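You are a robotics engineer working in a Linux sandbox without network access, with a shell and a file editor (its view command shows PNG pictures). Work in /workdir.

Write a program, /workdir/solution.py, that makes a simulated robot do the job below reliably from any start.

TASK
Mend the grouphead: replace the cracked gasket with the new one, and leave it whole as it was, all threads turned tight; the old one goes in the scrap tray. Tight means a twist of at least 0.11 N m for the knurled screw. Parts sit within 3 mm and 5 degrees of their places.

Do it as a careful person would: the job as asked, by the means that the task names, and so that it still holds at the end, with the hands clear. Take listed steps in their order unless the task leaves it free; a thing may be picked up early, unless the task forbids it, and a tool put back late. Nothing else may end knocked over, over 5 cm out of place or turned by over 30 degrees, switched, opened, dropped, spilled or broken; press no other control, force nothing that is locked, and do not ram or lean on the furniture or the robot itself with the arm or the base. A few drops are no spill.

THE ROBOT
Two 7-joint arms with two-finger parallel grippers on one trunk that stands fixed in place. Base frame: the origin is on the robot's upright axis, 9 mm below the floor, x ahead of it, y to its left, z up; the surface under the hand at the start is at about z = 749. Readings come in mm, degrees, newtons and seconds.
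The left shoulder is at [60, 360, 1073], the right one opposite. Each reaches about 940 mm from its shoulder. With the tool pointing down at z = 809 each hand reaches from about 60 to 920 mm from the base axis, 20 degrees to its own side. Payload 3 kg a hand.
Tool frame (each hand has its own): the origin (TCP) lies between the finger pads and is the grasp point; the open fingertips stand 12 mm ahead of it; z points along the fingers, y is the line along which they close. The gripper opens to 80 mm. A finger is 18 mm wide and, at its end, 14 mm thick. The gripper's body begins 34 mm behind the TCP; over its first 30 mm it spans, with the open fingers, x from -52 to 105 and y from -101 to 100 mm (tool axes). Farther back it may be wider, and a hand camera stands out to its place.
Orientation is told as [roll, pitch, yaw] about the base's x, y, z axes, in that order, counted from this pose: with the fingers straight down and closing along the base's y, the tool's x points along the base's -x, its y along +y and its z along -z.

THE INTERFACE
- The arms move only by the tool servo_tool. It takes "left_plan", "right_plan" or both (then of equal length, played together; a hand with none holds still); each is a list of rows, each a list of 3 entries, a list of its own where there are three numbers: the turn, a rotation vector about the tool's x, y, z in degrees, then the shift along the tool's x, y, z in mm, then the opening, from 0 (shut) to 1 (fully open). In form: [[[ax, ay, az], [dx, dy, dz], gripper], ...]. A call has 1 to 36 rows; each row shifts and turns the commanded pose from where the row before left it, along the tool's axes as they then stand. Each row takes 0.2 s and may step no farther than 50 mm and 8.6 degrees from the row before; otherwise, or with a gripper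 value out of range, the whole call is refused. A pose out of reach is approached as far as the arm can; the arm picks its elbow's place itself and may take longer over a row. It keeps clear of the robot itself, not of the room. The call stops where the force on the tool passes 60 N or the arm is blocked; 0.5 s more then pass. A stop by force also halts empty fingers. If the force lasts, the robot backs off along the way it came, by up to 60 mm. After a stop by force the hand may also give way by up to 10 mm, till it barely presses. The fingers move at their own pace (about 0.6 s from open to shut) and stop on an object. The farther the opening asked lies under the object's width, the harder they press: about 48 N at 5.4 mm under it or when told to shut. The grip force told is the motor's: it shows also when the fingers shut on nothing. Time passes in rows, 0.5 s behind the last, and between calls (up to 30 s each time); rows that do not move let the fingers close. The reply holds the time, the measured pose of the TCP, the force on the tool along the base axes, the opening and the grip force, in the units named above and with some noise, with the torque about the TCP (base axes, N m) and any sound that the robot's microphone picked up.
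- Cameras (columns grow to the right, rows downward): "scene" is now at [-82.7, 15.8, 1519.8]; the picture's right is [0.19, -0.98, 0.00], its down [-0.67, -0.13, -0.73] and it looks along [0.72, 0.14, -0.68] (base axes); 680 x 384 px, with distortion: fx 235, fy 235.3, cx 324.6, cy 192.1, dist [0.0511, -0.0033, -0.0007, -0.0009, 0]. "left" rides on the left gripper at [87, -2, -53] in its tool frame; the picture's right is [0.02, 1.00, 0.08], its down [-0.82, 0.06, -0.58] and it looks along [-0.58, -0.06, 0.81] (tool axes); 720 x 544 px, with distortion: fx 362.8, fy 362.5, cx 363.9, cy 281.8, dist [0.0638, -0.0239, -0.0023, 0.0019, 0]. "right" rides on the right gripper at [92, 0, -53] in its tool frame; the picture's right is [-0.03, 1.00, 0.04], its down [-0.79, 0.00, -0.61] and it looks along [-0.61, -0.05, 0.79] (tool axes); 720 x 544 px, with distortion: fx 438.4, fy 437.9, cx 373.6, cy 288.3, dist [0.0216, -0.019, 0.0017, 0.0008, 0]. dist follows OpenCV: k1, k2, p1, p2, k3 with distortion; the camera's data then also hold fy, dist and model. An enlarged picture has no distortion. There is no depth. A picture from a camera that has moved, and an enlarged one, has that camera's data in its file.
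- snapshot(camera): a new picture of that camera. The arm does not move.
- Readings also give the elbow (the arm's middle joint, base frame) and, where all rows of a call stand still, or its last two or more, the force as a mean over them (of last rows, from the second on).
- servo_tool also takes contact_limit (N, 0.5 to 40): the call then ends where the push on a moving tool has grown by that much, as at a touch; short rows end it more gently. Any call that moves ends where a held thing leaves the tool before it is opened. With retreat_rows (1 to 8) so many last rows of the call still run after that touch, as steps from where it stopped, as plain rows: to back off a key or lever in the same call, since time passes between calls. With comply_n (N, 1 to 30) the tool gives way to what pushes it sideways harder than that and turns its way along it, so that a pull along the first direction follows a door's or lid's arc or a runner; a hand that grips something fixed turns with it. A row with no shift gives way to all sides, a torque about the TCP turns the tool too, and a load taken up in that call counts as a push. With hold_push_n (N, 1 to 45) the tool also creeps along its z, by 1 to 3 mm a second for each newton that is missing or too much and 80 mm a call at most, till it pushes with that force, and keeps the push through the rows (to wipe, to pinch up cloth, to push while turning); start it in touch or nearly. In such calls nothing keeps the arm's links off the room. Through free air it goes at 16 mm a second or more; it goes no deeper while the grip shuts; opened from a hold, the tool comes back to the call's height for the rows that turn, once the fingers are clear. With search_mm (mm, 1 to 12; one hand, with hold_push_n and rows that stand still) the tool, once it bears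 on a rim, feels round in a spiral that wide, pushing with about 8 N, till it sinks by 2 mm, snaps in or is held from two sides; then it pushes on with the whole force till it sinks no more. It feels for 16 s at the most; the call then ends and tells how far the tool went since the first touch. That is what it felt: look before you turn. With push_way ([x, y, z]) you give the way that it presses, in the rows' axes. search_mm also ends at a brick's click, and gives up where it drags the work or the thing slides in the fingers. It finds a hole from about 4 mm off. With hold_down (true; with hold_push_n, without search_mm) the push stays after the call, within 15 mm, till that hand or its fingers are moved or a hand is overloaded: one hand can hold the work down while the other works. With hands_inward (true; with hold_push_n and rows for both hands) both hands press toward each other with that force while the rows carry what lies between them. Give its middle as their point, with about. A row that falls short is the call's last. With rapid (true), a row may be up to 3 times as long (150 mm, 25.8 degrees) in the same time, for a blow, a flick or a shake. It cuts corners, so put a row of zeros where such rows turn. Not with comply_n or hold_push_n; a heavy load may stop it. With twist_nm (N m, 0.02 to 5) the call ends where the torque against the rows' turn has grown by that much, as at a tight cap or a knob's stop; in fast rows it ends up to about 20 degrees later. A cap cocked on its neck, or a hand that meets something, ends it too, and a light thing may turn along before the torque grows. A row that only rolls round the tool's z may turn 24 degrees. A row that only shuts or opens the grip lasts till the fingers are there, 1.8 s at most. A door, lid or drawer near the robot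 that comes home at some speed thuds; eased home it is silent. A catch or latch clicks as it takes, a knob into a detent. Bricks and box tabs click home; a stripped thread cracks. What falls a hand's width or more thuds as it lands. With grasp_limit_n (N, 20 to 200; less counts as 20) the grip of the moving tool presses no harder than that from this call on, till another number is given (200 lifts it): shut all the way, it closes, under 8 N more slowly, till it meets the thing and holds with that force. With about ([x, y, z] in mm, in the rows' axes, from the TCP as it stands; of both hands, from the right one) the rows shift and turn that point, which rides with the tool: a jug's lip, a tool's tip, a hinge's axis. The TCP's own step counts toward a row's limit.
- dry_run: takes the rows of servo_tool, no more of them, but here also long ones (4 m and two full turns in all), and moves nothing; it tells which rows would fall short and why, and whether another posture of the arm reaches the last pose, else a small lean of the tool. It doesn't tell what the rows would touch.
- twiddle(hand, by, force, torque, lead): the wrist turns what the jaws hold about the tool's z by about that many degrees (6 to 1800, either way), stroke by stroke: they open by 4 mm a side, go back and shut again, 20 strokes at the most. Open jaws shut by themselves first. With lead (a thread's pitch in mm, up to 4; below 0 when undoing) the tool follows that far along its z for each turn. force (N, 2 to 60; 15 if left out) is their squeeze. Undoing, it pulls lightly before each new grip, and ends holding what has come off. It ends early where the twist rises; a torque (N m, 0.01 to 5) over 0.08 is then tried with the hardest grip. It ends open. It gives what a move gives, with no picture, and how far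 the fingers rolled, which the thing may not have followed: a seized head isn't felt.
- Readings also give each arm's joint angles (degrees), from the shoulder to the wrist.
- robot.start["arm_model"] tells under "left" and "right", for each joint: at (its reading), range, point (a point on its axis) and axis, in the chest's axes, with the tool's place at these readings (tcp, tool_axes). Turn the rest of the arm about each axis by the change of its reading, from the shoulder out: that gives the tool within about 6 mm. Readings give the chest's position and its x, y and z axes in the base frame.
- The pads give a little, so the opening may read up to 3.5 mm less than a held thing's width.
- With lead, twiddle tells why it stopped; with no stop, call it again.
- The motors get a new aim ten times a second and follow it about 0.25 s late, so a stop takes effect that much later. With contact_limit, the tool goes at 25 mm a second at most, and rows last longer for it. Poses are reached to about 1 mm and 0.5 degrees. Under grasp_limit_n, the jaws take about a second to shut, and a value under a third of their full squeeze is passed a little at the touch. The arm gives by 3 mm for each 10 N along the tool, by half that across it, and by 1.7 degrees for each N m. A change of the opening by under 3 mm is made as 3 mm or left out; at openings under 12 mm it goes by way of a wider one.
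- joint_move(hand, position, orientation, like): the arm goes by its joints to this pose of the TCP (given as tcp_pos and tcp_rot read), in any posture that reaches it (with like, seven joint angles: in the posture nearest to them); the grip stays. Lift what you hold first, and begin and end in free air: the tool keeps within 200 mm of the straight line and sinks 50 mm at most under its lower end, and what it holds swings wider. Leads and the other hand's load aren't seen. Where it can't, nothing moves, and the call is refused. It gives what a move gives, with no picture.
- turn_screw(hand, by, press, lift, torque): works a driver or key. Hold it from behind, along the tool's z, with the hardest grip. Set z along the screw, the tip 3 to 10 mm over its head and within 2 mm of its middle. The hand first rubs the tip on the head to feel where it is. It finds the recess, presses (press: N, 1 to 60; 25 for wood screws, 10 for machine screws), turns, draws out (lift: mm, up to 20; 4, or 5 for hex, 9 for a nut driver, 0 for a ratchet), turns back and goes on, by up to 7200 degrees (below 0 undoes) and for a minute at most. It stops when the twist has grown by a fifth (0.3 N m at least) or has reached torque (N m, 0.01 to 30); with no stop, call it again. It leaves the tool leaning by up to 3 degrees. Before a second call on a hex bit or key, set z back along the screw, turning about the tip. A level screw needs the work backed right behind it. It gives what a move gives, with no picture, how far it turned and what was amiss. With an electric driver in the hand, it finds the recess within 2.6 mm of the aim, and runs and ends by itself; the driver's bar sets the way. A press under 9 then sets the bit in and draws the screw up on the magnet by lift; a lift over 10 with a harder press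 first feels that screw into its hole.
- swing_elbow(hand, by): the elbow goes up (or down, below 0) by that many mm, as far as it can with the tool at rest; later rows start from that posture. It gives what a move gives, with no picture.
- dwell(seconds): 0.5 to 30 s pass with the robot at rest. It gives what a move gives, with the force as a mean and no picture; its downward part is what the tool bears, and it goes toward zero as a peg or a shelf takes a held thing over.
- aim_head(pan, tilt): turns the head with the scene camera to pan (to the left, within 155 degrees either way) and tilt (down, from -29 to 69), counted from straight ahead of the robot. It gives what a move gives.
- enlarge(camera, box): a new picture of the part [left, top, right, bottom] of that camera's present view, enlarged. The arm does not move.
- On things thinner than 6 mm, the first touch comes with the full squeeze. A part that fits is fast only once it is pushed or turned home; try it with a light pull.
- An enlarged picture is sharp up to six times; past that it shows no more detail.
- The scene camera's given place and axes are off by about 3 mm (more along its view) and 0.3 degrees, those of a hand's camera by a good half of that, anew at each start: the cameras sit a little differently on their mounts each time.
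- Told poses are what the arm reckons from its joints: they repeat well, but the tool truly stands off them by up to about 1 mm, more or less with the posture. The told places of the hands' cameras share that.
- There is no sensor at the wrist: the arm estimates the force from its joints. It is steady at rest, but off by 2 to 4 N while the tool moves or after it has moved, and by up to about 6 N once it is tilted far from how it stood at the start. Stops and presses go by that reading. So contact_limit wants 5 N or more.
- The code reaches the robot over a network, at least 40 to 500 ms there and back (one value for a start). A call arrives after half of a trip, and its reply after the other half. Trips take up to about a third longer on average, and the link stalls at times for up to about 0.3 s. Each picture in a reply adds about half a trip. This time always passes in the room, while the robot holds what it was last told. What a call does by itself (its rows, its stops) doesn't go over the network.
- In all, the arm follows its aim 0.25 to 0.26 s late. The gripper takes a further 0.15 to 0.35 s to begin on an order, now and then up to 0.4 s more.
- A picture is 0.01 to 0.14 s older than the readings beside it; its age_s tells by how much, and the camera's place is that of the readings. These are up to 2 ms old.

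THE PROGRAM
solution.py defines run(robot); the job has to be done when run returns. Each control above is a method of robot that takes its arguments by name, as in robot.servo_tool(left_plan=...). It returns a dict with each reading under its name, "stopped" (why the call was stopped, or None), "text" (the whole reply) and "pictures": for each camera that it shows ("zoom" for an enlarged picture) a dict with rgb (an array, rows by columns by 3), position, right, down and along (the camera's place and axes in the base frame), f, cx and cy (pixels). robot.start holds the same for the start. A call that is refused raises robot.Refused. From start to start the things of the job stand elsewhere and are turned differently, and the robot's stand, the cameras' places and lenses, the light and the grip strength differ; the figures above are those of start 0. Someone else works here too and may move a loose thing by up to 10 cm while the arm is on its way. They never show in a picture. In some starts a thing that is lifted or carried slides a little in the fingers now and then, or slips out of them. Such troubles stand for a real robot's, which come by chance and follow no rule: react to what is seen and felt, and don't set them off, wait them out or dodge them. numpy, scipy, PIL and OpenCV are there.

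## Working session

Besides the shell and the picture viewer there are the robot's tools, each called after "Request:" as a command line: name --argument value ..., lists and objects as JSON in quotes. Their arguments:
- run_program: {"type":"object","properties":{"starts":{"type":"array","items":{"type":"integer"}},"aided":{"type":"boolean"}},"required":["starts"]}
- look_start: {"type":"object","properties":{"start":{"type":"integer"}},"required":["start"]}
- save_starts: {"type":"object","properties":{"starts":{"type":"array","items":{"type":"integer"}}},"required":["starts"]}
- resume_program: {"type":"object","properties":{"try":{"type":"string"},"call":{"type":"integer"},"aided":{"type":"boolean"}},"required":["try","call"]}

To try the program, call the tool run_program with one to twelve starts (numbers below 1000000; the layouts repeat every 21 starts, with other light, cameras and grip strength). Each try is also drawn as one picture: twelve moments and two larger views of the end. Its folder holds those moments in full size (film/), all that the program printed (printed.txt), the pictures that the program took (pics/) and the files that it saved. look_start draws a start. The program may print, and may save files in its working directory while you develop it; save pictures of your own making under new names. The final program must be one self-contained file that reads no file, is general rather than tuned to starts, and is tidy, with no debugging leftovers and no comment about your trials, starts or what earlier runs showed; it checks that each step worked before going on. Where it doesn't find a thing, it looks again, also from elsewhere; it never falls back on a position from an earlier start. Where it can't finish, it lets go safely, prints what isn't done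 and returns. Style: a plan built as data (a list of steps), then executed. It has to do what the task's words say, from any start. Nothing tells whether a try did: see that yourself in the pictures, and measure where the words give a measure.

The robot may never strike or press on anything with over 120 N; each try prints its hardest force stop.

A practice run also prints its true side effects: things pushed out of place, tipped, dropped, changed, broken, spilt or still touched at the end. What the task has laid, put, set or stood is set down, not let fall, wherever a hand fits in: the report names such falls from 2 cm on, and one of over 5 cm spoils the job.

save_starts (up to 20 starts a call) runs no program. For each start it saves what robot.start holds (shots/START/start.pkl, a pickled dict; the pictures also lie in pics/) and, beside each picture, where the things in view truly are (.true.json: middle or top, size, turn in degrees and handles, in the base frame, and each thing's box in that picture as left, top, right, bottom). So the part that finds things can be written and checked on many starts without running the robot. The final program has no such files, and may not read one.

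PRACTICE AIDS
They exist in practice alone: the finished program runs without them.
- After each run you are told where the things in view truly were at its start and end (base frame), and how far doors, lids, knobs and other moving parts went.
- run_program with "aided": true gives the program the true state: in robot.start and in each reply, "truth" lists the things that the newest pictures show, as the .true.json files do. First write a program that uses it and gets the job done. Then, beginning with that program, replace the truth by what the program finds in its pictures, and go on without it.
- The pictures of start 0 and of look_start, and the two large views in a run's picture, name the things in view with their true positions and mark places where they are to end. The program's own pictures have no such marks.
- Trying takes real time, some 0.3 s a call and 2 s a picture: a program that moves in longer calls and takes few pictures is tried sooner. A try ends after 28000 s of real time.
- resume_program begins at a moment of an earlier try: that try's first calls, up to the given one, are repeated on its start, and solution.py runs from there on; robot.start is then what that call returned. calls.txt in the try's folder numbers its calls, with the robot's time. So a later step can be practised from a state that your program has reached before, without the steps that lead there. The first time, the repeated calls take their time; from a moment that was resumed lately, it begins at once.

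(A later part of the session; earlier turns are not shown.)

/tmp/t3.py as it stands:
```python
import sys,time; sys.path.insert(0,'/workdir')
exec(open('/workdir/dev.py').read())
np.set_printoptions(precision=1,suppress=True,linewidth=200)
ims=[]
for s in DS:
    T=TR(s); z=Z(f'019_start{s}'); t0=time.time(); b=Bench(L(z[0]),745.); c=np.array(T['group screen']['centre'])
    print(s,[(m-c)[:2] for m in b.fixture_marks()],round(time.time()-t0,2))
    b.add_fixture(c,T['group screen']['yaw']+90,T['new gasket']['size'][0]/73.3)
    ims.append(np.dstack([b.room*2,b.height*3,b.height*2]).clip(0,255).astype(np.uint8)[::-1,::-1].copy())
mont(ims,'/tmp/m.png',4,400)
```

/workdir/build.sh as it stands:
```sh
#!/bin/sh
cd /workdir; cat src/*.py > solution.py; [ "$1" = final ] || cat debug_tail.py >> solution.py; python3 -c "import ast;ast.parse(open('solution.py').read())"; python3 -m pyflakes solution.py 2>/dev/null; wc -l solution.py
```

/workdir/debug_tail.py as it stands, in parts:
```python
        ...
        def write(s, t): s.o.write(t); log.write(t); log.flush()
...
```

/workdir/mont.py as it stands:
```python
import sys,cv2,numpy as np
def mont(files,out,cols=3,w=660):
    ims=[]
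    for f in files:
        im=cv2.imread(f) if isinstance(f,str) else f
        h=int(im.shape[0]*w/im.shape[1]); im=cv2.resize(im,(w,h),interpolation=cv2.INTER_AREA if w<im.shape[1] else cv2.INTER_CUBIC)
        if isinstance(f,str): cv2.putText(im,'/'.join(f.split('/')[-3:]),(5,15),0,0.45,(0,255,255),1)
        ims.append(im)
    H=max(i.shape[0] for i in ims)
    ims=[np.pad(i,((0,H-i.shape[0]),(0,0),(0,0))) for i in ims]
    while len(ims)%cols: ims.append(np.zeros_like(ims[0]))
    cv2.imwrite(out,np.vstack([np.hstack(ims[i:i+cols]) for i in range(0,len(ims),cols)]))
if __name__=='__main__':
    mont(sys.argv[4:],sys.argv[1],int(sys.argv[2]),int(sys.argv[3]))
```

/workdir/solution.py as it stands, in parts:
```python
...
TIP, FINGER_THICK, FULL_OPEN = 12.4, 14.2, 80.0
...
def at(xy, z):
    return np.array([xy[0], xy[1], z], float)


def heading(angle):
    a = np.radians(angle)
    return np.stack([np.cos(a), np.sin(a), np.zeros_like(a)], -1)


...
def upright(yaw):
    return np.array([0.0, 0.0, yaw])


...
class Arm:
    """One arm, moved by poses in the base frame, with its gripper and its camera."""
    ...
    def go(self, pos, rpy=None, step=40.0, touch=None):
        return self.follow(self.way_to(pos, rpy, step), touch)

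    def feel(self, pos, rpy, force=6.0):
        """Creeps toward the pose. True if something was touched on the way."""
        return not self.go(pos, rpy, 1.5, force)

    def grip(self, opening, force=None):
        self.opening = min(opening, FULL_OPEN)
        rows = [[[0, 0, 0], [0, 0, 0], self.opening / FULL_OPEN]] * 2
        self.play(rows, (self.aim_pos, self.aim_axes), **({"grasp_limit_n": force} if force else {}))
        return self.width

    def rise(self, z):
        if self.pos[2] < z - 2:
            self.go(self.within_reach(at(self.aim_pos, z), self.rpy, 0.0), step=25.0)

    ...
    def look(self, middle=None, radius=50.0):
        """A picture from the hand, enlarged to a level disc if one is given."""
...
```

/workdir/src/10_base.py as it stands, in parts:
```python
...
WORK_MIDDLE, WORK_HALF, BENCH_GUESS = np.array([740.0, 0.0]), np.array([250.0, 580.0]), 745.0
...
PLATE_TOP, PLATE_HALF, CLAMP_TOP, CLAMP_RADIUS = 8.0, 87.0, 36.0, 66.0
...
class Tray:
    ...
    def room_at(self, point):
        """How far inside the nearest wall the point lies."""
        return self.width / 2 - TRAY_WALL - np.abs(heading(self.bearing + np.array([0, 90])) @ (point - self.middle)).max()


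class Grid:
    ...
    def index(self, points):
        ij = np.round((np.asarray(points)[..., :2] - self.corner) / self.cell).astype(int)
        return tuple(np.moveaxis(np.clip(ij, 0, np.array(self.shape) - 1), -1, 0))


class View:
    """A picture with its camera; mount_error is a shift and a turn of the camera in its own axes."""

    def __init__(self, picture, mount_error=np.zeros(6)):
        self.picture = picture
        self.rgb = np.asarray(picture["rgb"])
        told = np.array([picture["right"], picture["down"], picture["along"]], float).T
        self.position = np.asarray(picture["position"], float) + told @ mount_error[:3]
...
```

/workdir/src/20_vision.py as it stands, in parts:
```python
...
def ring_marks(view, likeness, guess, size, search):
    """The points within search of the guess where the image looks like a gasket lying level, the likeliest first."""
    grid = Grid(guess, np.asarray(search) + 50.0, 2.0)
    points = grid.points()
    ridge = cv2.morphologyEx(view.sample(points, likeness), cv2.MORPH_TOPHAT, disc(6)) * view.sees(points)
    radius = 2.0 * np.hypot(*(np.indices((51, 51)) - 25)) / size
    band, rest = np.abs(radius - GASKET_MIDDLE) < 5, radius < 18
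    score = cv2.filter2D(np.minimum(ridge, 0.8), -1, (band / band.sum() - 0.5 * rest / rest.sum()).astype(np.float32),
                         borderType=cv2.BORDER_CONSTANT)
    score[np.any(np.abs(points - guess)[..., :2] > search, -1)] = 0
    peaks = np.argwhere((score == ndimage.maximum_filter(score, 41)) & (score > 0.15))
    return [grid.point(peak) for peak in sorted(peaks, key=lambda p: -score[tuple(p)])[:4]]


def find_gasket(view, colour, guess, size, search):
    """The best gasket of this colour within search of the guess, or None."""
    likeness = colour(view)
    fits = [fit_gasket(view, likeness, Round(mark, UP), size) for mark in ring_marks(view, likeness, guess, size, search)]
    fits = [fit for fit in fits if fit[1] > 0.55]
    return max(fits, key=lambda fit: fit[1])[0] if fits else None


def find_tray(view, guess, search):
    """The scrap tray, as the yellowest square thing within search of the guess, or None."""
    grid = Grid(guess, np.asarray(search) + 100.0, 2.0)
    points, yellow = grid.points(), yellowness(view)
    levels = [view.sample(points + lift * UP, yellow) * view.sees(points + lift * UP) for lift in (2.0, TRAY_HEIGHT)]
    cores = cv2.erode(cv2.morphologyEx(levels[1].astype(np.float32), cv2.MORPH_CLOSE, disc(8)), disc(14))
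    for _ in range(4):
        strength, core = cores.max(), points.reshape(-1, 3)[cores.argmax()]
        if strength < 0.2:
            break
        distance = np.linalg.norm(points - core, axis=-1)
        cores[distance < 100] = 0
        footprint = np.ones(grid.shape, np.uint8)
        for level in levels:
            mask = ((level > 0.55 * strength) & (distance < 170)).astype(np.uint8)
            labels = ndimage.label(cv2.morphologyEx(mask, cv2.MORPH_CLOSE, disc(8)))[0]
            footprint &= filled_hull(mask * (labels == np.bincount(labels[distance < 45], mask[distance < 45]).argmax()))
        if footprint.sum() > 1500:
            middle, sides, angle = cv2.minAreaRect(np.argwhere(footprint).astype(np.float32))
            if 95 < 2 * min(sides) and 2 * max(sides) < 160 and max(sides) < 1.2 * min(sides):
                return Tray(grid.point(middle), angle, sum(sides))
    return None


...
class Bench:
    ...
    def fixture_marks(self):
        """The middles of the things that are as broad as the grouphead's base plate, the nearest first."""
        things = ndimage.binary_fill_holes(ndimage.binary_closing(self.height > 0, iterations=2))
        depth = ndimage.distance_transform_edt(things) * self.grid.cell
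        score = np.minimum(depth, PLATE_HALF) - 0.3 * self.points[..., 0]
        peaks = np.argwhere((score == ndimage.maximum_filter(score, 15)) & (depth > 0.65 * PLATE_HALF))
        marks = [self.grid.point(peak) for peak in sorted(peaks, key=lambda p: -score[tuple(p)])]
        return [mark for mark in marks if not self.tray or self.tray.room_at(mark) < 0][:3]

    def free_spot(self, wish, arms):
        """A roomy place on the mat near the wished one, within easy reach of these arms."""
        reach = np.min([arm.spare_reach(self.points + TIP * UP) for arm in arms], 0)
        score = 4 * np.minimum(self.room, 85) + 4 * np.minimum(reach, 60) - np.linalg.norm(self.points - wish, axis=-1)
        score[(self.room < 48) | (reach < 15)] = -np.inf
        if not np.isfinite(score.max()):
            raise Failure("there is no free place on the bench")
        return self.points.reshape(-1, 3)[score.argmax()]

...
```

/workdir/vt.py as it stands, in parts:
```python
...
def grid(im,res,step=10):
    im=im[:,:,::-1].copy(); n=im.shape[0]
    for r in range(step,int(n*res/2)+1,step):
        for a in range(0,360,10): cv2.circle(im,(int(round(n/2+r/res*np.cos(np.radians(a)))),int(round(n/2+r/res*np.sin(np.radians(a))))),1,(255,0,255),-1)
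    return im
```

View /tmp/m.png

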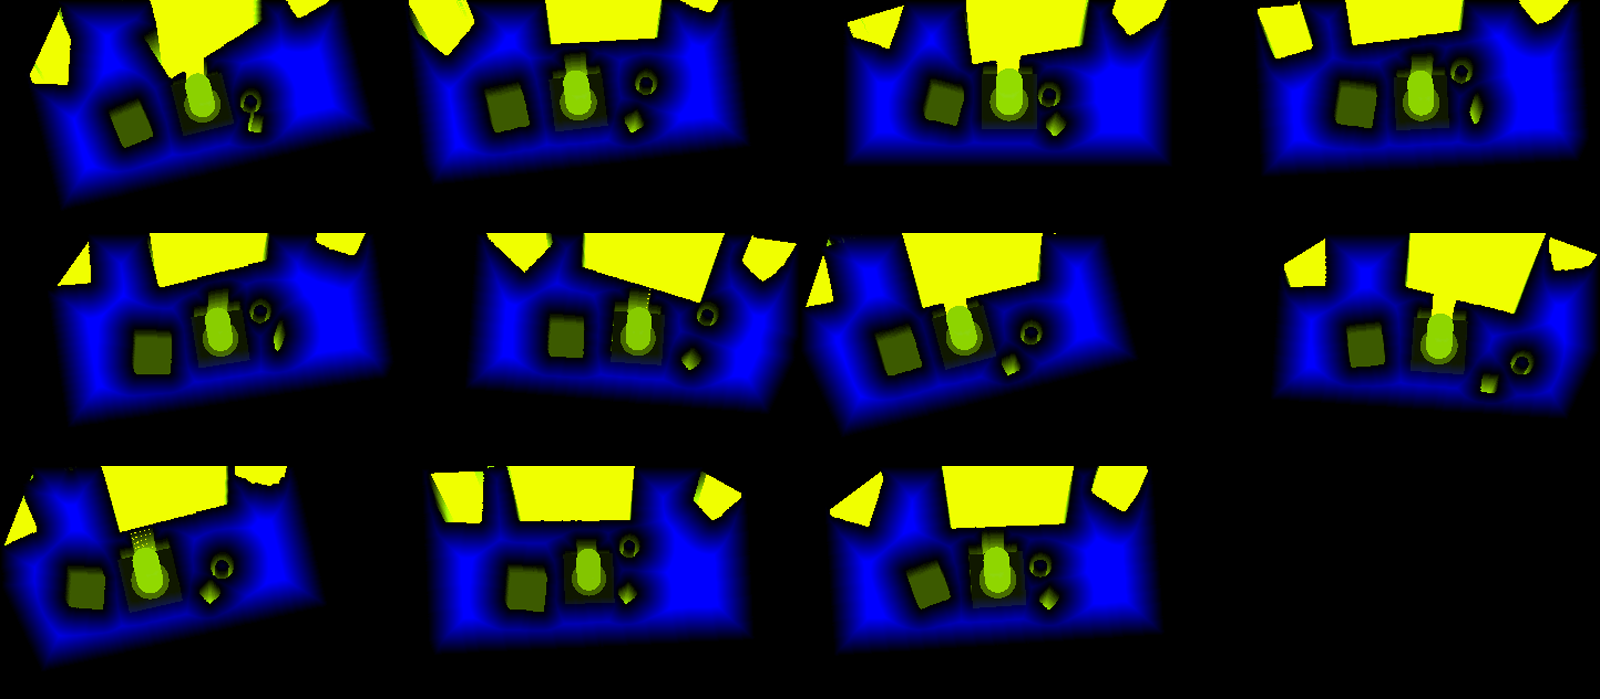

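```bash
cd /workdir && python3 - <<'E'
s=open('src/10_base.py').read()
s=s.replace('''        return tuple(np.moveaxis(np.clip(ij, 0, np.array(self.shape) - 1), -1, 0))
''','''        return tuple(np.moveaxis(np.clip(ij, 0, np.array(self.shape) - 1), -1, 0))

    def peaks(self, score, least, spacing, count):
        """The points of the highest scores that lie well apart, the best first."""
        score, points, found = np.array(score, float), self.points(), []
        while len(found) < count and score.max() > least:
            found.append(points.reshape(-1, 3)[score.argmax()])
            score[np.linalg.norm(points - found[-1], axis=-1) < spacing] = -np.inf
        return found
''')
open('src/10_base.py','w').write(s)
s=open('src/20_vision.py').read()
a=s.index("    peaks = np.argwhere((score == ndimage.maximum_filter(score, 41))"); b=s.index("\n\ndef find_gasket")
s=s[:a]+"    return grid.peaks(score, 0.15, 65.0, 3)\n"+s[b:]
a=s.index("    for _ in range(4):\n        strength"); b=s.index("        footprint = np.ones")
s=s[:a]+'''    for core in grid.peaks(cores, 0.2, 100.0, 4):
        strength, distance = cores[grid.index(core)], np.linalg.norm(points - core, axis=-1)
'''+s[b:]
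a=s.index("        score = np.minimum(depth, PLATE_HALF)"); b=s.index("\n    def free_spot")
s=s[:a]+'''        score = ndimage.gaussian_filter(np.minimum(depth, 0.85 * PLATE_HALF), 3) - 0.3 * self.points[..., 0]
        score[(depth < 0.65 * PLATE_HALF) | np.any(np.abs(self.points[..., :2] - WORK_MIDDLE) > WORK_HALF, -1)] = -np.inf
        return [mark for mark in self.grid.peaks(score, -np.inf, 120.0, 3) if not self.tray or self.tray.room_at(mark) < 0]
'''+s[b:]
open('src/20_vision.py','w').write(s)
E
python3 /tmp/t3.py; ./build.sh
```

```text
2 [array([5., 5.]), array([117.,  49.])] 0.28
5 [array([17., -6.])] 0.21
6 [array([11.,  5.]), array([131.,  25.])] 0.21
8 [array([14., -3.])] 0.23
9 [array([25.,  2.])] 0.21
10 [array([23.,  5.]), array([ 207., -175.])] 0.21
11 [array([12., 11.]), array([132.,  27.])] 0.2
12 [array([15., -7.]), array([ 211., -219.])] 0.2
13 [array([16.,  0.]), array([240.,  52.])] 0.21
14 [array([2., 4.])] 0.22
17 [array([14., 12.]), array([238.,  20.])] 0.22
1088 solution.py
```

Request:
run_program --starts '[1,14,6]'

```text
start 1: the program ran to its end; ended at 530 s after 186 calls; force stops 0; side effects: none; picture: runs/020_start1/film.png
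truly, at the start (base frame, mm): new gasket middle [782.0, -208.0, 741.0], turned 16.0 degrees; group screen middle [810.0, 169.0, 797.0], turned -83.0 degrees; knurled screw middle [810.0, 169.0, 804.0], turned -83.0 degrees; cracked gasket middle [810.0, 169.0, 786.0], turned -83.0 degrees; scrap tray top [744.0, 414.0, 741.0], turned -94.0 degrees; screw holder middle [735.0, -51.0, 744.0], turned -68.0 degrees; returned grouphead middle [834.0, 172.0, 773.0], turned -83.0 degrees; scrap tray middle [744.0, 414.0, 751.0], turned -94.0 degrees
truly, at the end (base frame, mm): new gasket middle [782.0, -208.0, 741.0], turned 16.0 degrees; group screen middle [645.0, 276.0, 744.0], turned -83.0 degrees; knurled screw middle [645.0, 276.0, 751.0], turned -175.0 degrees; cracked gasket middle [810.0, 168.0, 786.0], turned -83.0 degrees; scrap tray top [744.0, 414.0, 741.0], turned -94.0 degrees
measured [809.55 168.07 736.74] 0.932730297007918 7.0 [-0.51  0.85  2.65  0.06  0.13  0.09] 803.8999614781292 9.970769204886164
Done: find and measure the grouphead.
rise 2.0
rise 4.100000000000023
Done: undo the knurled screw.
Done: lift off the screen with the screw.
dark share 1.0
dark share 1.0
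dark share 1.0
dark share 1.0
dark share 1.0
Stopped: the cracked gasket does not come out. Not done: take out the cracked gasket; put the cracked gasket in the scrap tray; fit the new gasket; put back the screen with the screw; turn the screw tight; clear the hands.

start 14: the program ran to its end; ended at 467 s after 198 calls; force stops 0; side effects: none; picture: runs/020_start14/film.png
truly, at the start (base frame, mm): new gasket middle [884.0, -110.0, 736.0], turned -153.0 degrees; group screen middle [754.0, 40.0, 793.0], turned -88.0 degrees; knurled screw middle [754.0, 40.0, 801.0], turned -88.0 degrees; cracked gasket middle [754.0, 40.0, 782.0], turned -88.0 degrees; scrap tray top [720.0, 264.0, 736.0], turned -95.0 degrees; screw holder middle [705.0, -101.0, 740.0], turned -144.0 degrees; returned grouphead middle [779.0, 41.0, 769.0], turned -88.0 degrees; scrap tray middle [720.0, 264.0, 747.0], turned -95.0 degrees
truly, at the end (base frame, mm): new gasket middle [884.0, -110.0, 736.0], turned -153.0 degrees; group screen middle [595.0, 145.0, 739.0], turned -88.0 degrees; cracked gasket middle [754.0, 39.0, 782.0], turned -87.0 degrees; scrap tray top [720.0, 264.0, 736.0], turned -95.0 degrees
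measured [754.3   39.99 733.  ] 0.930606282276994 2.5 [-0.7  -1.24  1.12 -0.06  0.01  0.03] 800.0002210444012 10.315618042154433
Done: find and measure the grouphead.
rise 2.0
rise 4.2999999999999545
Done: undo the knurled screw.
Done: lift off the screen with the screw.
dark share 0.9512195121951219
dark share 0.975609756097561
dark share 1.0
dark share 1.0
dark share 1.0
Stopped: the cracked gasket does not come out. Not done: take out the cracked gasket; put the cracked gasket in the scrap tray; fit the new gasket; put back the screen with the screw; turn the screw tight; clear the hands.

start 6: the program ran to its end; ended at 505 s after 197 calls; force stops 0; side effects: none; picture: runs/020_start6/film.png
truly, at the start (base frame, mm): new gasket middle [813.0, -184.0, 748.0], turned -122.0 degrees; group screen middle [793.0, -33.0, 812.0], turned -90.0 degrees; knurled screw middle [793.0, -33.0, 820.0], turned -90.0 degrees; cracked gasket middle [793.0, -33.0, 799.0], turned -90.0 degrees; scrap tray top [775.0, 194.0, 748.0], turned -104.0 degrees; screw holder middle [700.0, -205.0, 752.0], turned -137.0 degrees; scrap tray middle [775.0, 194.0, 757.0], turned -104.0 degrees
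truly, at the end (base frame, mm): new gasket middle [813.0, -184.0, 748.0], turned -122.0 degrees; group screen middle [639.0, -108.0, 752.0], turned -90.0 degrees; knurled screw middle [640.0, -108.0, 760.0], turned 33.0 degrees; cracked gasket middle [793.0, -33.0, 799.0], turned -90.0 degrees; scrap tray top [775.0, 194.0, 748.0], turned -104.0 degrees
measured [793.48 -33.26 744.45] 1.0589602109812093 -0.5 [ 1.5   0.04  0.81  0.06 -0.08  0.  ] 820.7000775519757 10.104177982390816
Done: find and measure the grouphead.
rise 2.300000000000068
rise 5.100000000000023
Done: undo the knurled screw.
Done: lift off the screen with the screw.
dark share 0.975609756097561
dark share 1.0
dark share 0.975609756097561
dark share 0.975609756097561
dark share 0.975609756097561
Stopped: the cracked gasket does not come out. Not done: take out the cracked gasket; put the cracked gasket in the scrap tray; fit the new gasket; put back the screen with the screw; turn the screw tight; clear the hands.
```

```bash
cd /workdir && sed -n 22,100p runs/020_start6/log.txt | cut -c1-330; grep -h pull_gasket runs/020_start1/log.txt | head -8 | cut -c1-250
```

```text
22 t32 find_grouphead>measure_grouphead>travel>go  r [794.6, -32.7, 878.3] [-0.2, 0.2, 23.9] w79.9 F[-0.8, 1.2, 1.2] M0.14  
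23 t34 find_grouphead>measure_grouphead>travel>grip  r [794.1, -33.6, 877.8] [-0.2, 0.2, 24.0] w31.0 F[-0.4, 0.8, 1.3] M0.09  
24 t35 find_grouphead>measure_grouphead>travel>go  r [793.2, -32.5, 845.4] [-0.2, 0.2, 24.0] w31.0 F[-0.2, -0.3, 1.0] M0.17  
25 t37 find_grouphead>measure_grouphead>feel>go  r [793.3, -33.2, 833.1] [-0.1, 0.2, 24.0] w31.0 F[1.2, 1.3, 1.7] M0.32 stopped in row 11 (right hand): the force on the tool changed by as much as was asked; the commanded pose now lies on the row's line, as far along as the tool got 
26 t38 find_grouphead>measure_grouphead>look_at>travel>rise>go  r [793.5, -33.3, 876.3] [-0.2, 0.2, 24.0] w31.0 F[1.1, 1.4, -0.1] M-0.02  
27 t40 find_grouphead>measure_grouphead>look_at>travel>go  r [778.5, -39.4, 950.3] [0.3, -0.2, 24.0] w31.0 F[-0.2, -0.5, 1.0] M0.02  
28 t42 find_grouphead>measure_grouphead>look_at>travel>grip  r [778.5, -40.7, 951.6] [0.3, -0.2, 24.0] w79.9 F[0.6, 0.5, 0.7] M-0.01  
29 t-1 find_grouphead>measure_grouphead>look_at>look snapshot 
30 t44 find_grouphead>measure_grouphead>feel_head>travel>go  r [793.5, -33.1, 877.6] [0.3, 0.0, -0.6] w79.9 F[0.6, 0.5, 2.1] M0.03  
31 t46 find_grouphead>measure_grouphead>feel_head>travel>grip  r [792.9, -33.0, 877.1] [0.3, 0.1, -0.5] w2.2 F[1.1, 0.8, 1.7] M0.05  
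32 t47 find_grouphead>measure_grouphead>feel_head>travel>go  r [793.6, -33.5, 858.0] [-0.1, 0.0, -0.5] w2.2 F[1.0, 1.4, 3.0] M0.24  
33 t50 find_grouphead>measure_grouphead>feel_head>feel>go  r [793.9, -33.7, 843.8] [-0.2, 0.1, -0.5] w2.2 F[1.4, 2.0, 2.8] M0.30 stopped in row 12 (right hand): the force on the tool changed by as much as was asked; the commanded pose now lies on the row's line, as far along as the tool got 
measured [793.48 -33.26 744.45] 1.0589602109812093 -0.5 [ 1.5   0.04  0.81  0.06 -0.08  0.  ] 820.7000775519757 10.104177982390816
Done: find and measure the grouphead.
34 t51 undo_screw>straddle_head>travel>rise>go  r [794.1, -33.6, 846.5] [-0.2, 0.0, -0.5] w2.2 F[0.5, 1.1, 1.3] M0.16  
35 t52 undo_screw>straddle_head>travel>grip  r [794.0, -33.6, 846.6] [-0.2, 0.0, -0.5] w31.1 F[0.5, 1.1, 1.2] M0.16  
36 t54 undo_screw>straddle_head>go  r [793.4, -33.0, 834.6] [-0.2, 0.0, -0.5] w31.1 F[1.0, 1.0, 2.1] M0.28  
37 t116 undo_screw>twiddle twiddle r [793.8, -32.6, 836.3] [0.0, -0.6, -139.1] w28.6 F[0.0, 0.6, 0.9] M0.17   | time: 115.9
38 t117 undo_screw>feel_head>travel>rise>go  r [793.6, -33.2, 876.2] [0.0, -0.6, -139.1] w28.6 F[2.3, 2.1, 0.6] M0.04  
39 t123 undo_screw>feel_head>travel>go  r [793.8, -32.1, 876.6] [0.1, 0.0, -0.6] w28.6 F[-0.2, 1.6, 1.3] M0.20  
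40 t124 undo_screw>feel_head>travel>grip  r [793.8, -32.1, 876.6] [0.1, 0.0, -0.5] w3.4 F[-0.2, 1.6, 1.3] M0.20  
41 t125 undo_screw>feel_head>travel>go  r [793.2, -33.9, 858.1] [0.1, -0.1, -0.5] w3.4 F[-0.4, 0.0, 1.1] M0.06  
42 t128 undo_screw>feel_head>feel>go  r [793.5, -33.5, 846.1] [0.1, 0.0, -0.5] w3.4 F[1.1, 1.0, 2.9] M0.22 stopped in row 11 (right hand): the force on the tool changed by as much as was asked; the commanded pose now lies on the row's line, as far along as the tool got 
rise 2.300000000000068
43 t129 undo_screw>straddle_head>travel>rise>go  r [793.9, -33.5, 849.6] [0.1, -0.1, -0.5] w3.4 F[-0.3, 2.0, 1.2] M0.07  
44 t130 undo_screw>straddle_head>travel>grip  r [793.8, -33.6, 849.3] [0.1, -0.1, -0.5] w31.3 F[-0.3, 2.0, 1.1] M0.07  
45 t132 undo_screw>straddle_head>go  r [793.7, -32.9, 837.3] [0.1, -0.1, -0.5] w31.3 F[-1.0, 1.5, 2.8] M0.08  
46 t199 undo_screw>twiddle twiddle r [793.9, -32.7, 839.8] [0.6, 0.5, -138.9] w28.4 F[0.1, 0.8, 0.8] M0.23   | time: 199.1
47 t200 undo_screw>feel_head>travel>rise>go  r [794.4, -32.4, 876.7] [0.6, 0.5, -138.9] w28.4 F[-0.2, -0.5, 0.6] M0.16  
48 t206 undo_screw>feel_head>travel>go  r [794.6, -32.3, 877.3] [0.2, 0.2, -0.5] w28.4 F[1.6, 1.5, 2.1] M0.03  
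49 t208 undo_screw>feel_head>travel>grip  r [794.6, -32.3, 877.3] [0.2, 0.2, -0.4] w2.9 F[1.6, 1.2, 1.8] M0.00  
50 t208 undo_screw>feel_head>travel>go  r [794.0, -33.2, 858.1] [0.1, -0.1, -0.4] w2.9 F[1.1, 0.7, 2.3] M0.07  
51 t211 undo_screw>feel_head>feel>go  r [793.7, -33.2, 848.9] [0.1, -0.1, -0.4] w2.9 F[0.0, 0.9, 4.1] M0.19 stopped in row 8 (right hand): the force on the tool changed by as much as was asked; the commanded pose now lies on the row's line, as far along as the tool got 
rise 5.100000000000023
52 t212 undo_screw>straddle_head>travel>rise>go  r [793.7, -33.2, 851.9] [0.1, -0.1, -0.4] w2.9 F[0.2, 0.8, 0.6] M0.17  
53 t213 undo_screw>straddle_head>travel>grip  r [793.6, -33.2, 851.8] [0.1, -0.1, -0.4] w31.0 F[0.2, 0.6, 1.0] M0.16  
54 t214 undo_screw>straddle_head>go  r [793.5, -33.0, 840.0] [0.1, -0.1, -0.4] w31.0 F[0.0, 1.5, 3.0] M0.27  
55 t224 undo_screw>twiddle twiddle r [793.6, -32.9, 846.2] [-0.1, -0.2, -140.5] w17.5 F[1.1, 1.1, 0.8] M-0.05 it has come off its thread and is still held  | time: 223.9
56 t226 undo_screw>feel>go  r [793.6, -33.0, 840.6] [0.0, -0.2, -140.5] w17.1 F[0.4, 0.2, 2.2] M0.13 stopped in row 5 (right hand): the force on the tool changed by as much as was asked; the commanded pose now lies on the row's line, as far along as the tool got 
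57 t227 undo_screw>let_go>grip  r [793.5, -33.0, 840.6] [0.0, -0.2, -140.5] w29.2 F[0.4, 0.1, 2.1] M0.14  
58 t228 undo_screw>let_go>go  r [793.6, -33.2, 865.4] [-0.1, -0.2, -140.5] w29.2 F[-0.8, 0.6, 0.4] M0.11  
Done: undo the knurled screw.
59 t230 remove_screen>survey>park>rise>go  r [791.7, -34.2, 930.1] [-0.1, -0.2, -140.5] w29.2 F[1.2, 0.2, -0.6] M0.08  
60 t236 remove_screen>survey>park>go  r [400.8, -519.9, 1030.6] [0.1, -0.1, 0.0] w29.2 F[1.4, 1.1, 0.5] M0.12  
61 t237 remove_screen>survey aim_head 
62 t-1 remove_screen>survey snapshot 
63 t-1 remove_screen>survey>enlarged enlarge 
64 t242 remove_screen>pick_screen>travel>go  r [793.5, -32.6, 877.3] [0.0, 0.2, -0.6] w29.2 F[-0.2, 0.4, 1.3] M0.03  
65 t244 remove_screen>pick_screen>travel>grip  r [793.5, -32.8, 877.4] [0.0, 0.1, -0.6] w72.7 F[0.6, 1.3, 0.5] M0.03  
66 t245 remove_screen>pick_screen>travel>go  r [793.3, -33.2, 845.1] [0.0, 0.1, -0.6] w72.7 F[0.4, -1.4, 3.1] M0.05  
67 t247 remove_screen>pick_screen>go  r [792.9, -33.5, 821.4] [-0.1, 0.1, -0.6] w72.7 F[0.4, 1.5, 4.0] M0.15  
68 t249 remove_screen>pick_screen>grip  r [793.1, -33.6, 821.5] [-0.1, 0.1, -0.3] w58.0 F[1.5, 1.0, 2.5] M0.12  
69 t250 remove_screen>lay_screen_aside>carry>go  r [793.7, -33.0, 839.2] [0.0, 0.1, -0.3] w58.1 F[3.0, 1.0, 0.4] M0.03  
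70 t253 remove_screen>lay_screen_aside>carry  r [640.0, -108.2, 840.8] [0.0, -0.1, -0.3] w58.0 F[2.7, -0.4, 0.8] M-0.03  
71 t257 remove_screen>lay_screen_aside>set_down>go  r [640.2, -108.0, 768.3] [0.0, -0.1, -0.3] w58.0 F[-0.4, 1.3, 1.3] M0.34  
72 t260 remove_screen>lay_screen_aside>set_down>feel>go  r [640.4, -108.3, 762.0] [0.0, -0.1, -0.3] w58.0 F[2.5, 2.0, 3.2] M0.19 stopped in row 8 (right hand): the force on the tool changed by as much as was asked; the commanded pose now lies on the row's line, as far along as the tool got 
73 t261 remove_screen>lay_screen_aside>let_go>grip  r [639.5, -108.2, 762.1] [0.0, -0.1, -0.3] w72.0 F[2.7, 2.1, 2.9] M0.17  
74 t262 remove_screen>lay_screen_aside>let_go>go  r [639.4, -108.1, 786.6] [0.0, -0.1, -0.3] w72.0 F[-0.9, 0.7, -0.3] M-0.07  
75 t264 remove_screen>see_post>look_at>travel>rise>go  r [639.5, -108.2, 877.4] [0.0, -0.1, -0.3] w72.0 F[1.3, 0.6, 0.3] M0.11  
76 t268 remove_screen>see_post>look_at>travel>go  r [784.7, -38.1, 877.3] [-0.1, 0.0, 113.9] w72.0 F[0.4, 1.1, 1.7] M0.09  
77 t269 remove_screen>see_post>look_at>travel>grip  r [784.1, -37.9, 876.7] [0.0, 0.0, 113.8] w79.9 F[-0.2, 1.1, 2.4] M0.13  
78 t-1 remove_screen>see_post>look_at>look>enlarged enlarge 
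79 t275 remove_screen>see_post>look_at>travel>go  r [784.1, -37.6, 877.4] [0.1, -0.1, -66.2] w79.9 F[0.8, 0.1, -0.6] M-0.09  
80 t-1 remove_screen>see_post>look_at>look>enlarged enlarge 
Done: lift off the screen with the screw.
81 t276 remove_gasket>see_tray>survey>park>rise>go  r [784.6, -38.1, 930.2] [0.0, -0.1, -66.1] w79.9 F[0.4, 1.6, 0.1] M-0.07  
82 t280 remove_gasket>see_tray>survey>park>go  r [399.7, -519.9, 1030.4] [0.2, -0.2, 0.3] w79.9 F[-0.4, 1.2, 0.5] M0.07  
83 t281 remove_gasket>see_tray>survey aim_head 
84 t-1 remove_gasket>see_tray>survey snapshot 
85 t-1 remove_gasket>see_tray>survey>enlarged enlarge 
86 t285 remove_gasket>see_tray>look_at>travel>go  l [775.5, 198.3, 912.7] [0.2, 0.4, -12.6] w79.9 F[0.5, 1.2, -0.7] M0.00  
87 t-1 remove_gasket>see_tray>look_at>look snapshot 
88 t286 remove_gasket>pull_gasket>travel>park>rise>go  l [775.2, 198.6, 928.4] [-0.1, 0.2, -12.6] w79.9 F[-0.2, 1.0, -1.9] M0.01  
89 t289 remove_gasket>pull_gasket>travel>park>go  l [400.0, 520.0, 1028.5] [-0.2, 0.1, -0.3] w79.9 F[3.0, 1.5, -2.0] M0.06  
90 t293 remove_gasket>pull_gasket>travel>go  r [793.7, -71.3, 876.6] [-0.2, -0.1, -0.5] w79.9 F[-0.6, 1.7, 1.2] M0.01  
91 t297 remove_gasket>pull_gasket>travel>grip  r [793.5, -71.3, 876.2] [-0.2, -0.1, -0.5] w16.0 F[0.6, 1.3, 1.2] M0.05  
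92 t298 remove_gasket>pull_gasket>travel>go  r [792.9, -71.2, 837.6] [0.3, 0.0, -0.4] w16.0 F[-1.1, 1.1, 2.1] M0.11  
93 t300 remove_gasket>pull_gasket>go  r [793.3, -71.5, 819.7] [0.3, 0.0, -0.4] w16.0 F[1.0, 0.8, 2.4] M0.07  
94 t303 remove_gasket>pull_gasket>go  r [793.3, -67.5, 819.4] [0.3, 0.0, -0.4] w16.0 F[0.1, -0.2, 0.2] M-0.06 stopped in row 9 (right hand): the force on the tool changed by as much as was asked; the commanded pose now lies on the row's line, as far along as the tool got 
87 t334 remove_gasket>pull_gasket>travel>go  l [804.5, 203.9, 853.6] [0.2, 0.1, 6.7] w79.9 F[-0.8, 0.6, -0.4] M-0.04  
88 t340 remove_gasket>pull_gasket>travel>grip  l [805.1, 203.7, 852.7] [0.1, 0.0, 7.1] w16.0 F[-0.2, 0.5, -0.7] M0.06  
89 t341 remove_gasket>pull_gasket>travel>go  l [804.8, 203.4, 820.0] [0.1, 0.0, 7.1] w16.0 F[0.2, 0.0, 0.3] M0.04  
90 t343 remove_gasket>pull_gasket>go  l [805.0, 203.5, 804.4] [0.1, 0.0, 7.1] w16.0 F[-0.3, -0.4, -0.1] M-0.05  
91 t345 remove_gasket>pull_gasket>go  l [805.9, 200.8, 805.1] [0.1, 0.0, 7.1] w16.0 F[0.7, 1.2, -1.3] M-0.09 stopped in row 8 (left hand): the force on the tool changed by as much as was asked; the commanded pose now lies on the row's line, as far al
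92 t348 remove_gasket>pull_gasket>feel>go  l [805.3, 200.6, 797.1] [-0.1, 0.0, 7.1] w16.0 F[0.4, 1.1, 0.8] M-0.06 stopped in row 9 (left hand): the force on the tool changed by as much as was asked; the commanded pose now lies on the row's line, as f
108 t377 remove_gasket>pull_gasket>travel>go  l [804.4, 202.1, 853.8] [-0.1, 0.3, 7.1] w79.9 F[0.8, 0.1, -1.3] M-0.16  
109 t382 remove_gasket>pull_gasket>travel>grip  l [804.3, 202.0, 852.5] [-0.1, 0.3, 7.1] w16.0 F[-0.7, 0.3, -0.6] M0.04  
```

```bash
cd /workdir && for s in 1 14 6; do grep -h "pull_gasket>feel" runs/020_start$s/log.txt | cut -c1-130; done; python3 mont.py /tmp/m.png 3 560 $(ls runs/020_start1/pics/*zoom.png | sed -n '9,10p;12p') $(ls runs/020_start6/pics/*zoom.png | sed -n '9,10p;12p')
```

```text
92 t348 remove_gasket>pull_gasket>feel>go  l [805.3, 200.6, 797.1] [-0.1, 0.0, 7.1] w16.0 F[0.4, 1.1, 0.8] M-0.06 stopped in row 9
113 t390 remove_gasket>pull_gasket>feel>go  l [805.5, 200.3, 797.0] [-0.1, 0.3, 6.6] w15.6 F[0.3, 1.2, 1.0] M0.02 stopped in row 8
134 t431 remove_gasket>pull_gasket>feel>go  l [806.1, 199.9, 797.5] [0.0, 0.0, 7.1] w15.6 F[-0.4, 2.5, 2.2] M0.04 stopped in row 1
155 t471 remove_gasket>pull_gasket>feel>go  l [806.1, 200.4, 797.4] [0.2, 0.0, 7.1] w16.3 F[-0.5, 0.2, 0.9] M0.07 stopped in row 9
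176 t510 remove_gasket>pull_gasket>feel>go  l [806.4, 200.1, 797.2] [-0.1, 0.0, 7.2] w15.6 F[-1.0, 3.0, 0.4] M0.01 stopped in row 
92 t312 remove_gasket>pull_gasket>feel>go  l [752.6, 72.7, 793.5] [-0.1, 0.1, 2.5] w15.8 F[-0.8, 1.9, 0.2] M-0.09 stopped in row 9
113 t349 remove_gasket>pull_gasket>feel>go  l [752.4, 72.4, 793.5] [0.0, -0.1, 2.5] w16.1 F[-1.0, 1.4, -0.2] M0.12 stopped in row 
137 t384 remove_gasket>pull_gasket>feel>go  l [753.1, 72.3, 793.6] [-0.1, 0.0, 2.5] w15.8 F[-0.1, 0.4, 0.7] M0.06 stopped in row 9
161 t418 remove_gasket>pull_gasket>feel>go  l [752.5, 72.3, 794.1] [0.1, 0.0, 2.4] w16.1 F[-0.6, 0.7, -0.9] M0.00 stopped in row 7
185 t452 remove_gasket>pull_gasket>feel>go  l [752.8, 72.0, 793.7] [0.0, -0.1, 2.4] w15.5 F[0.2, 0.5, 0.5] M0.08 stopped in row 10
95 t305 remove_gasket>pull_gasket>feel>go  r [793.7, -67.3, 814.0] [-0.2, 0.0, -0.4] w16.0 F[0.3, 0.3, 2.8] M0.00 stopped in row 7
118 t350 remove_gasket>pull_gasket>feel>go  r [793.7, -67.3, 813.9] [0.3, -0.1, -0.1] w16.0 F[0.2, -1.4, 4.7] M0.23 stopped in row
141 t394 remove_gasket>pull_gasket>feel>go  r [793.0, -66.6, 813.8] [0.1, 0.0, -0.5] w15.7 F[1.3, 0.7, 2.7] M0.17 stopped in row 7
164 t441 remove_gasket>pull_gasket>feel>go  r [794.0, -66.5, 814.2] [0.1, 0.1, -0.5] w15.7 F[-1.8, -2.0, 5.4] M0.16 stopped in row
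187 t486 remove_gasket>pull_gasket>feel>go  r [793.0, -66.4, 814.1] [0.1, 0.4, -0.9] w16.0 F[0.9, -0.4, 2.9] M0.12 stopped in row 
```

View /tmp/m.png

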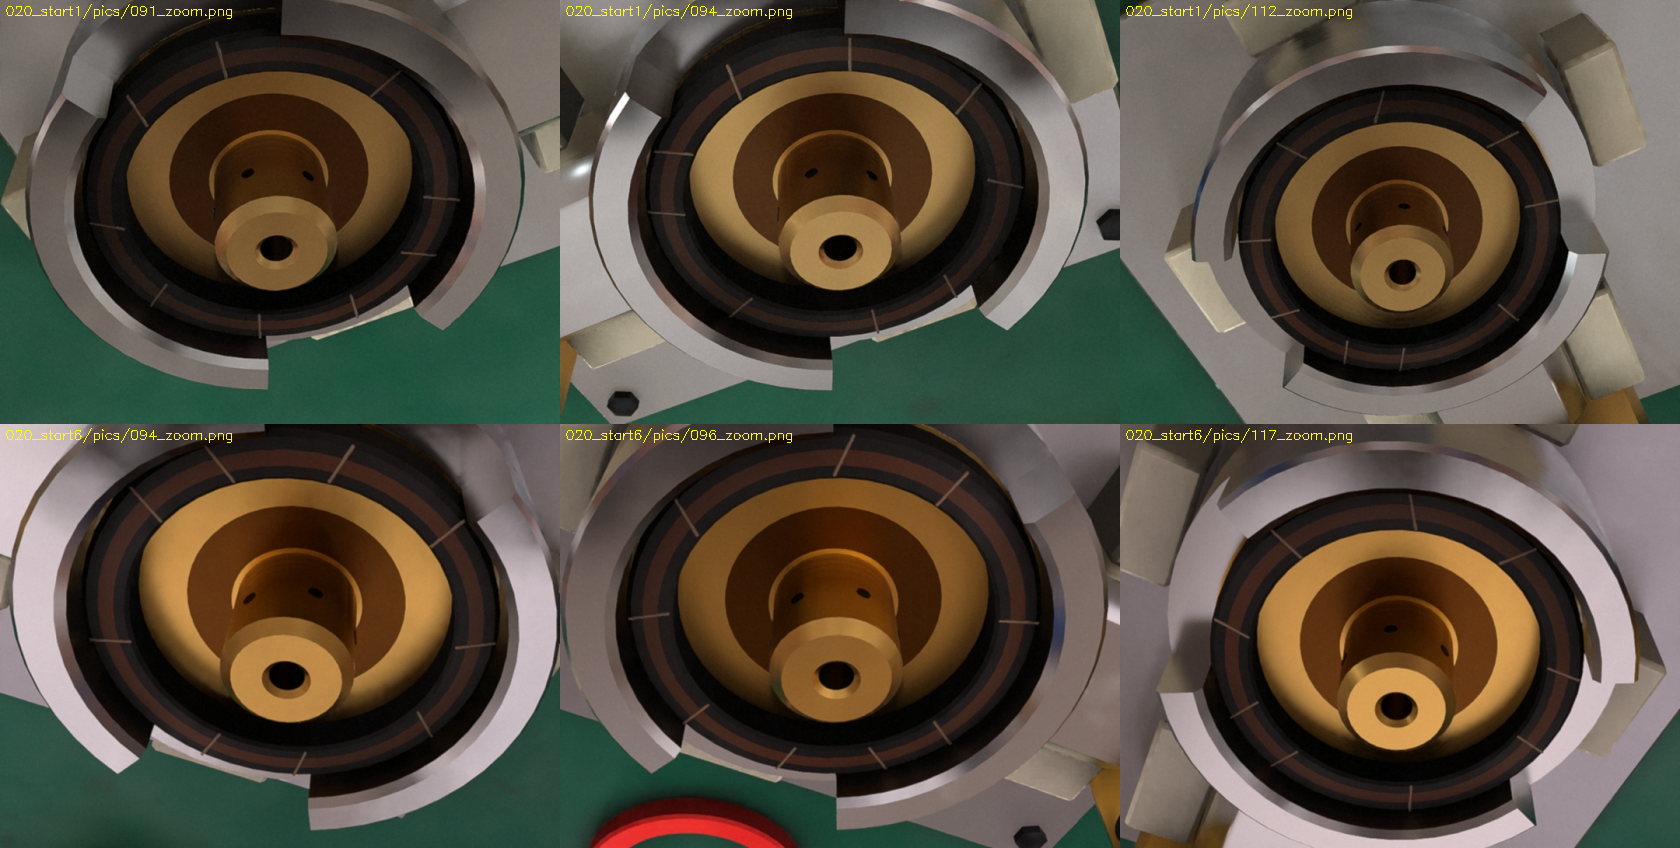

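```bash
cd /workdir && sed -n 88,96p runs/020_start6/calls.txt | cut -c1-150; cat > exp.sh <<'E'
#!/bin/sh
# experiment: library + given run() from stdin
cd /workdir; cat src/*.py > solution.py; cat >> solution.py; cat debug_tail.py >> solution.py
E
chmod +x exp.sh; ./exp.sh <<'E'

def run(robot):
    a=Arm(robot,'right'); c=np.array([793.5,-33.2,0]); n=heading(-90.5); rpy=upright(-.5)
    a.rise(835)
    for op in (16,26):
      a.grip(op)
      for back in (11.5,12.5,13.5,14.5,15.5,17,19):
        r=back+14.2+op/2
        a.go(at(c+r*n,820),rpy,4); a.feel(at(c+r*n,803),rpy,8)
        print(op,back,round((a.pos-c)@n-op/2-14.2,1),round(a.pos[2]-TIP,1),a.force,a.width)
        if back in (11.5,14.5): a.look(a.pos,35)
        a.go(at(c+r*n,820),rpy,4)
      a.go(at(c+42*n,840),rpy,4)
E
```

```text
88 285.7 s servo_tool
89 289.0 s servo_tool
90 293.1 s servo_tool
91 297.3 s servo_tool
92 298.3 s servo_tool
93 300.2 s servo_tool
94 302.9 s servo_tool
95 304.8 s servo_tool
96 306.2 s servo_tool
```

Request:
resume_program --try "020_start6" --call 92

```text
start 6: the program ran to its end; ended at 371 s after 52 calls; force stops 0; side effects: none; picture: runs/021_start6/film.png
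truly, at the start (base frame, mm): new gasket middle [813.0, -184.0, 748.0], turned -122.0 degrees; group screen middle [793.0, -33.0, 812.0], turned -90.0 degrees; knurled screw middle [793.0, -33.0, 820.0], turned -90.0 degrees; cracked gasket middle [793.0, -33.0, 799.0], turned -90.0 degrees; scrap tray top [775.0, 194.0, 748.0], turned -104.0 degrees; screw holder middle [700.0, -205.0, 752.0], turned -137.0 degrees; scrap tray middle [775.0, 194.0, 757.0], turned -104.0 degrees
truly, at the end (base frame, mm): new gasket middle [813.0, -184.0, 748.0], turned -122.0 degrees; group screen middle [639.0, -108.0, 752.0], turned -90.0 degrees; knurled screw middle [640.0, -108.0, 760.0], turned 33.0 degrees; cracked gasket middle [793.0, -35.0, 799.0], turned -89.0 degrees; scrap tray top [775.0, 194.0, 748.0], turned -104.0 degrees; returned grouphead middle [820.0, -33.0, 785.0], turned -90.0 degrees; screw holder middle [700.0, -205.0, 752.0], turned -137.0 degrees; leaflet middle [1052.0, -92.0, 871.0], turned -80.0 degrees; scrap tray middle [775.0, 194.0, 757.0], turned -104.0 degrees
16 11.5 12.2 801.6 [ 1.2 -0.6  2.4] 15.8
16 12.5 11.7 801.8 [-0.2  1.   1.6] 16.0
16 13.5 14.0 798.9 [-0.4 -0.2  2.5] 16.0
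16 14.5 15.4 797.0 [-0.4 -3.   2.8] 15.8
16 15.5 15.7 796.6 [-0.2 -1.   2.5] 15.8
16 17 16.5 804.5 [0.9 1.  1.5] 16.0
16 19 19.1 804.6 [-0.1  0.   3.4] 16.0
26 11.5 11.8 801.5 [-1.2  2.7  2. ] 25.9
26 12.5 11.7 801.8 [0.8 0.4 1.9] 25.9
26 13.5 14.5 798.5 [0.6 1.  2.4] 25.9
26 14.5 15.0 797.0 [0.  0.5 2.1] 25.9
26 15.5 16.1 795.7 [-0.6 -1.1  3.3] 25.9
26 17 16.4 795.6 [1.3 0.4 3.3] 25.9
26 19 18.3 804.6 [0.8 2.  2.6] 25.9
```

```bash
cd /workdir && python3 mont.py /tmp/m.png 2 700 runs/021_start6/pics/*zoom.png
```

```text
(no output)
```

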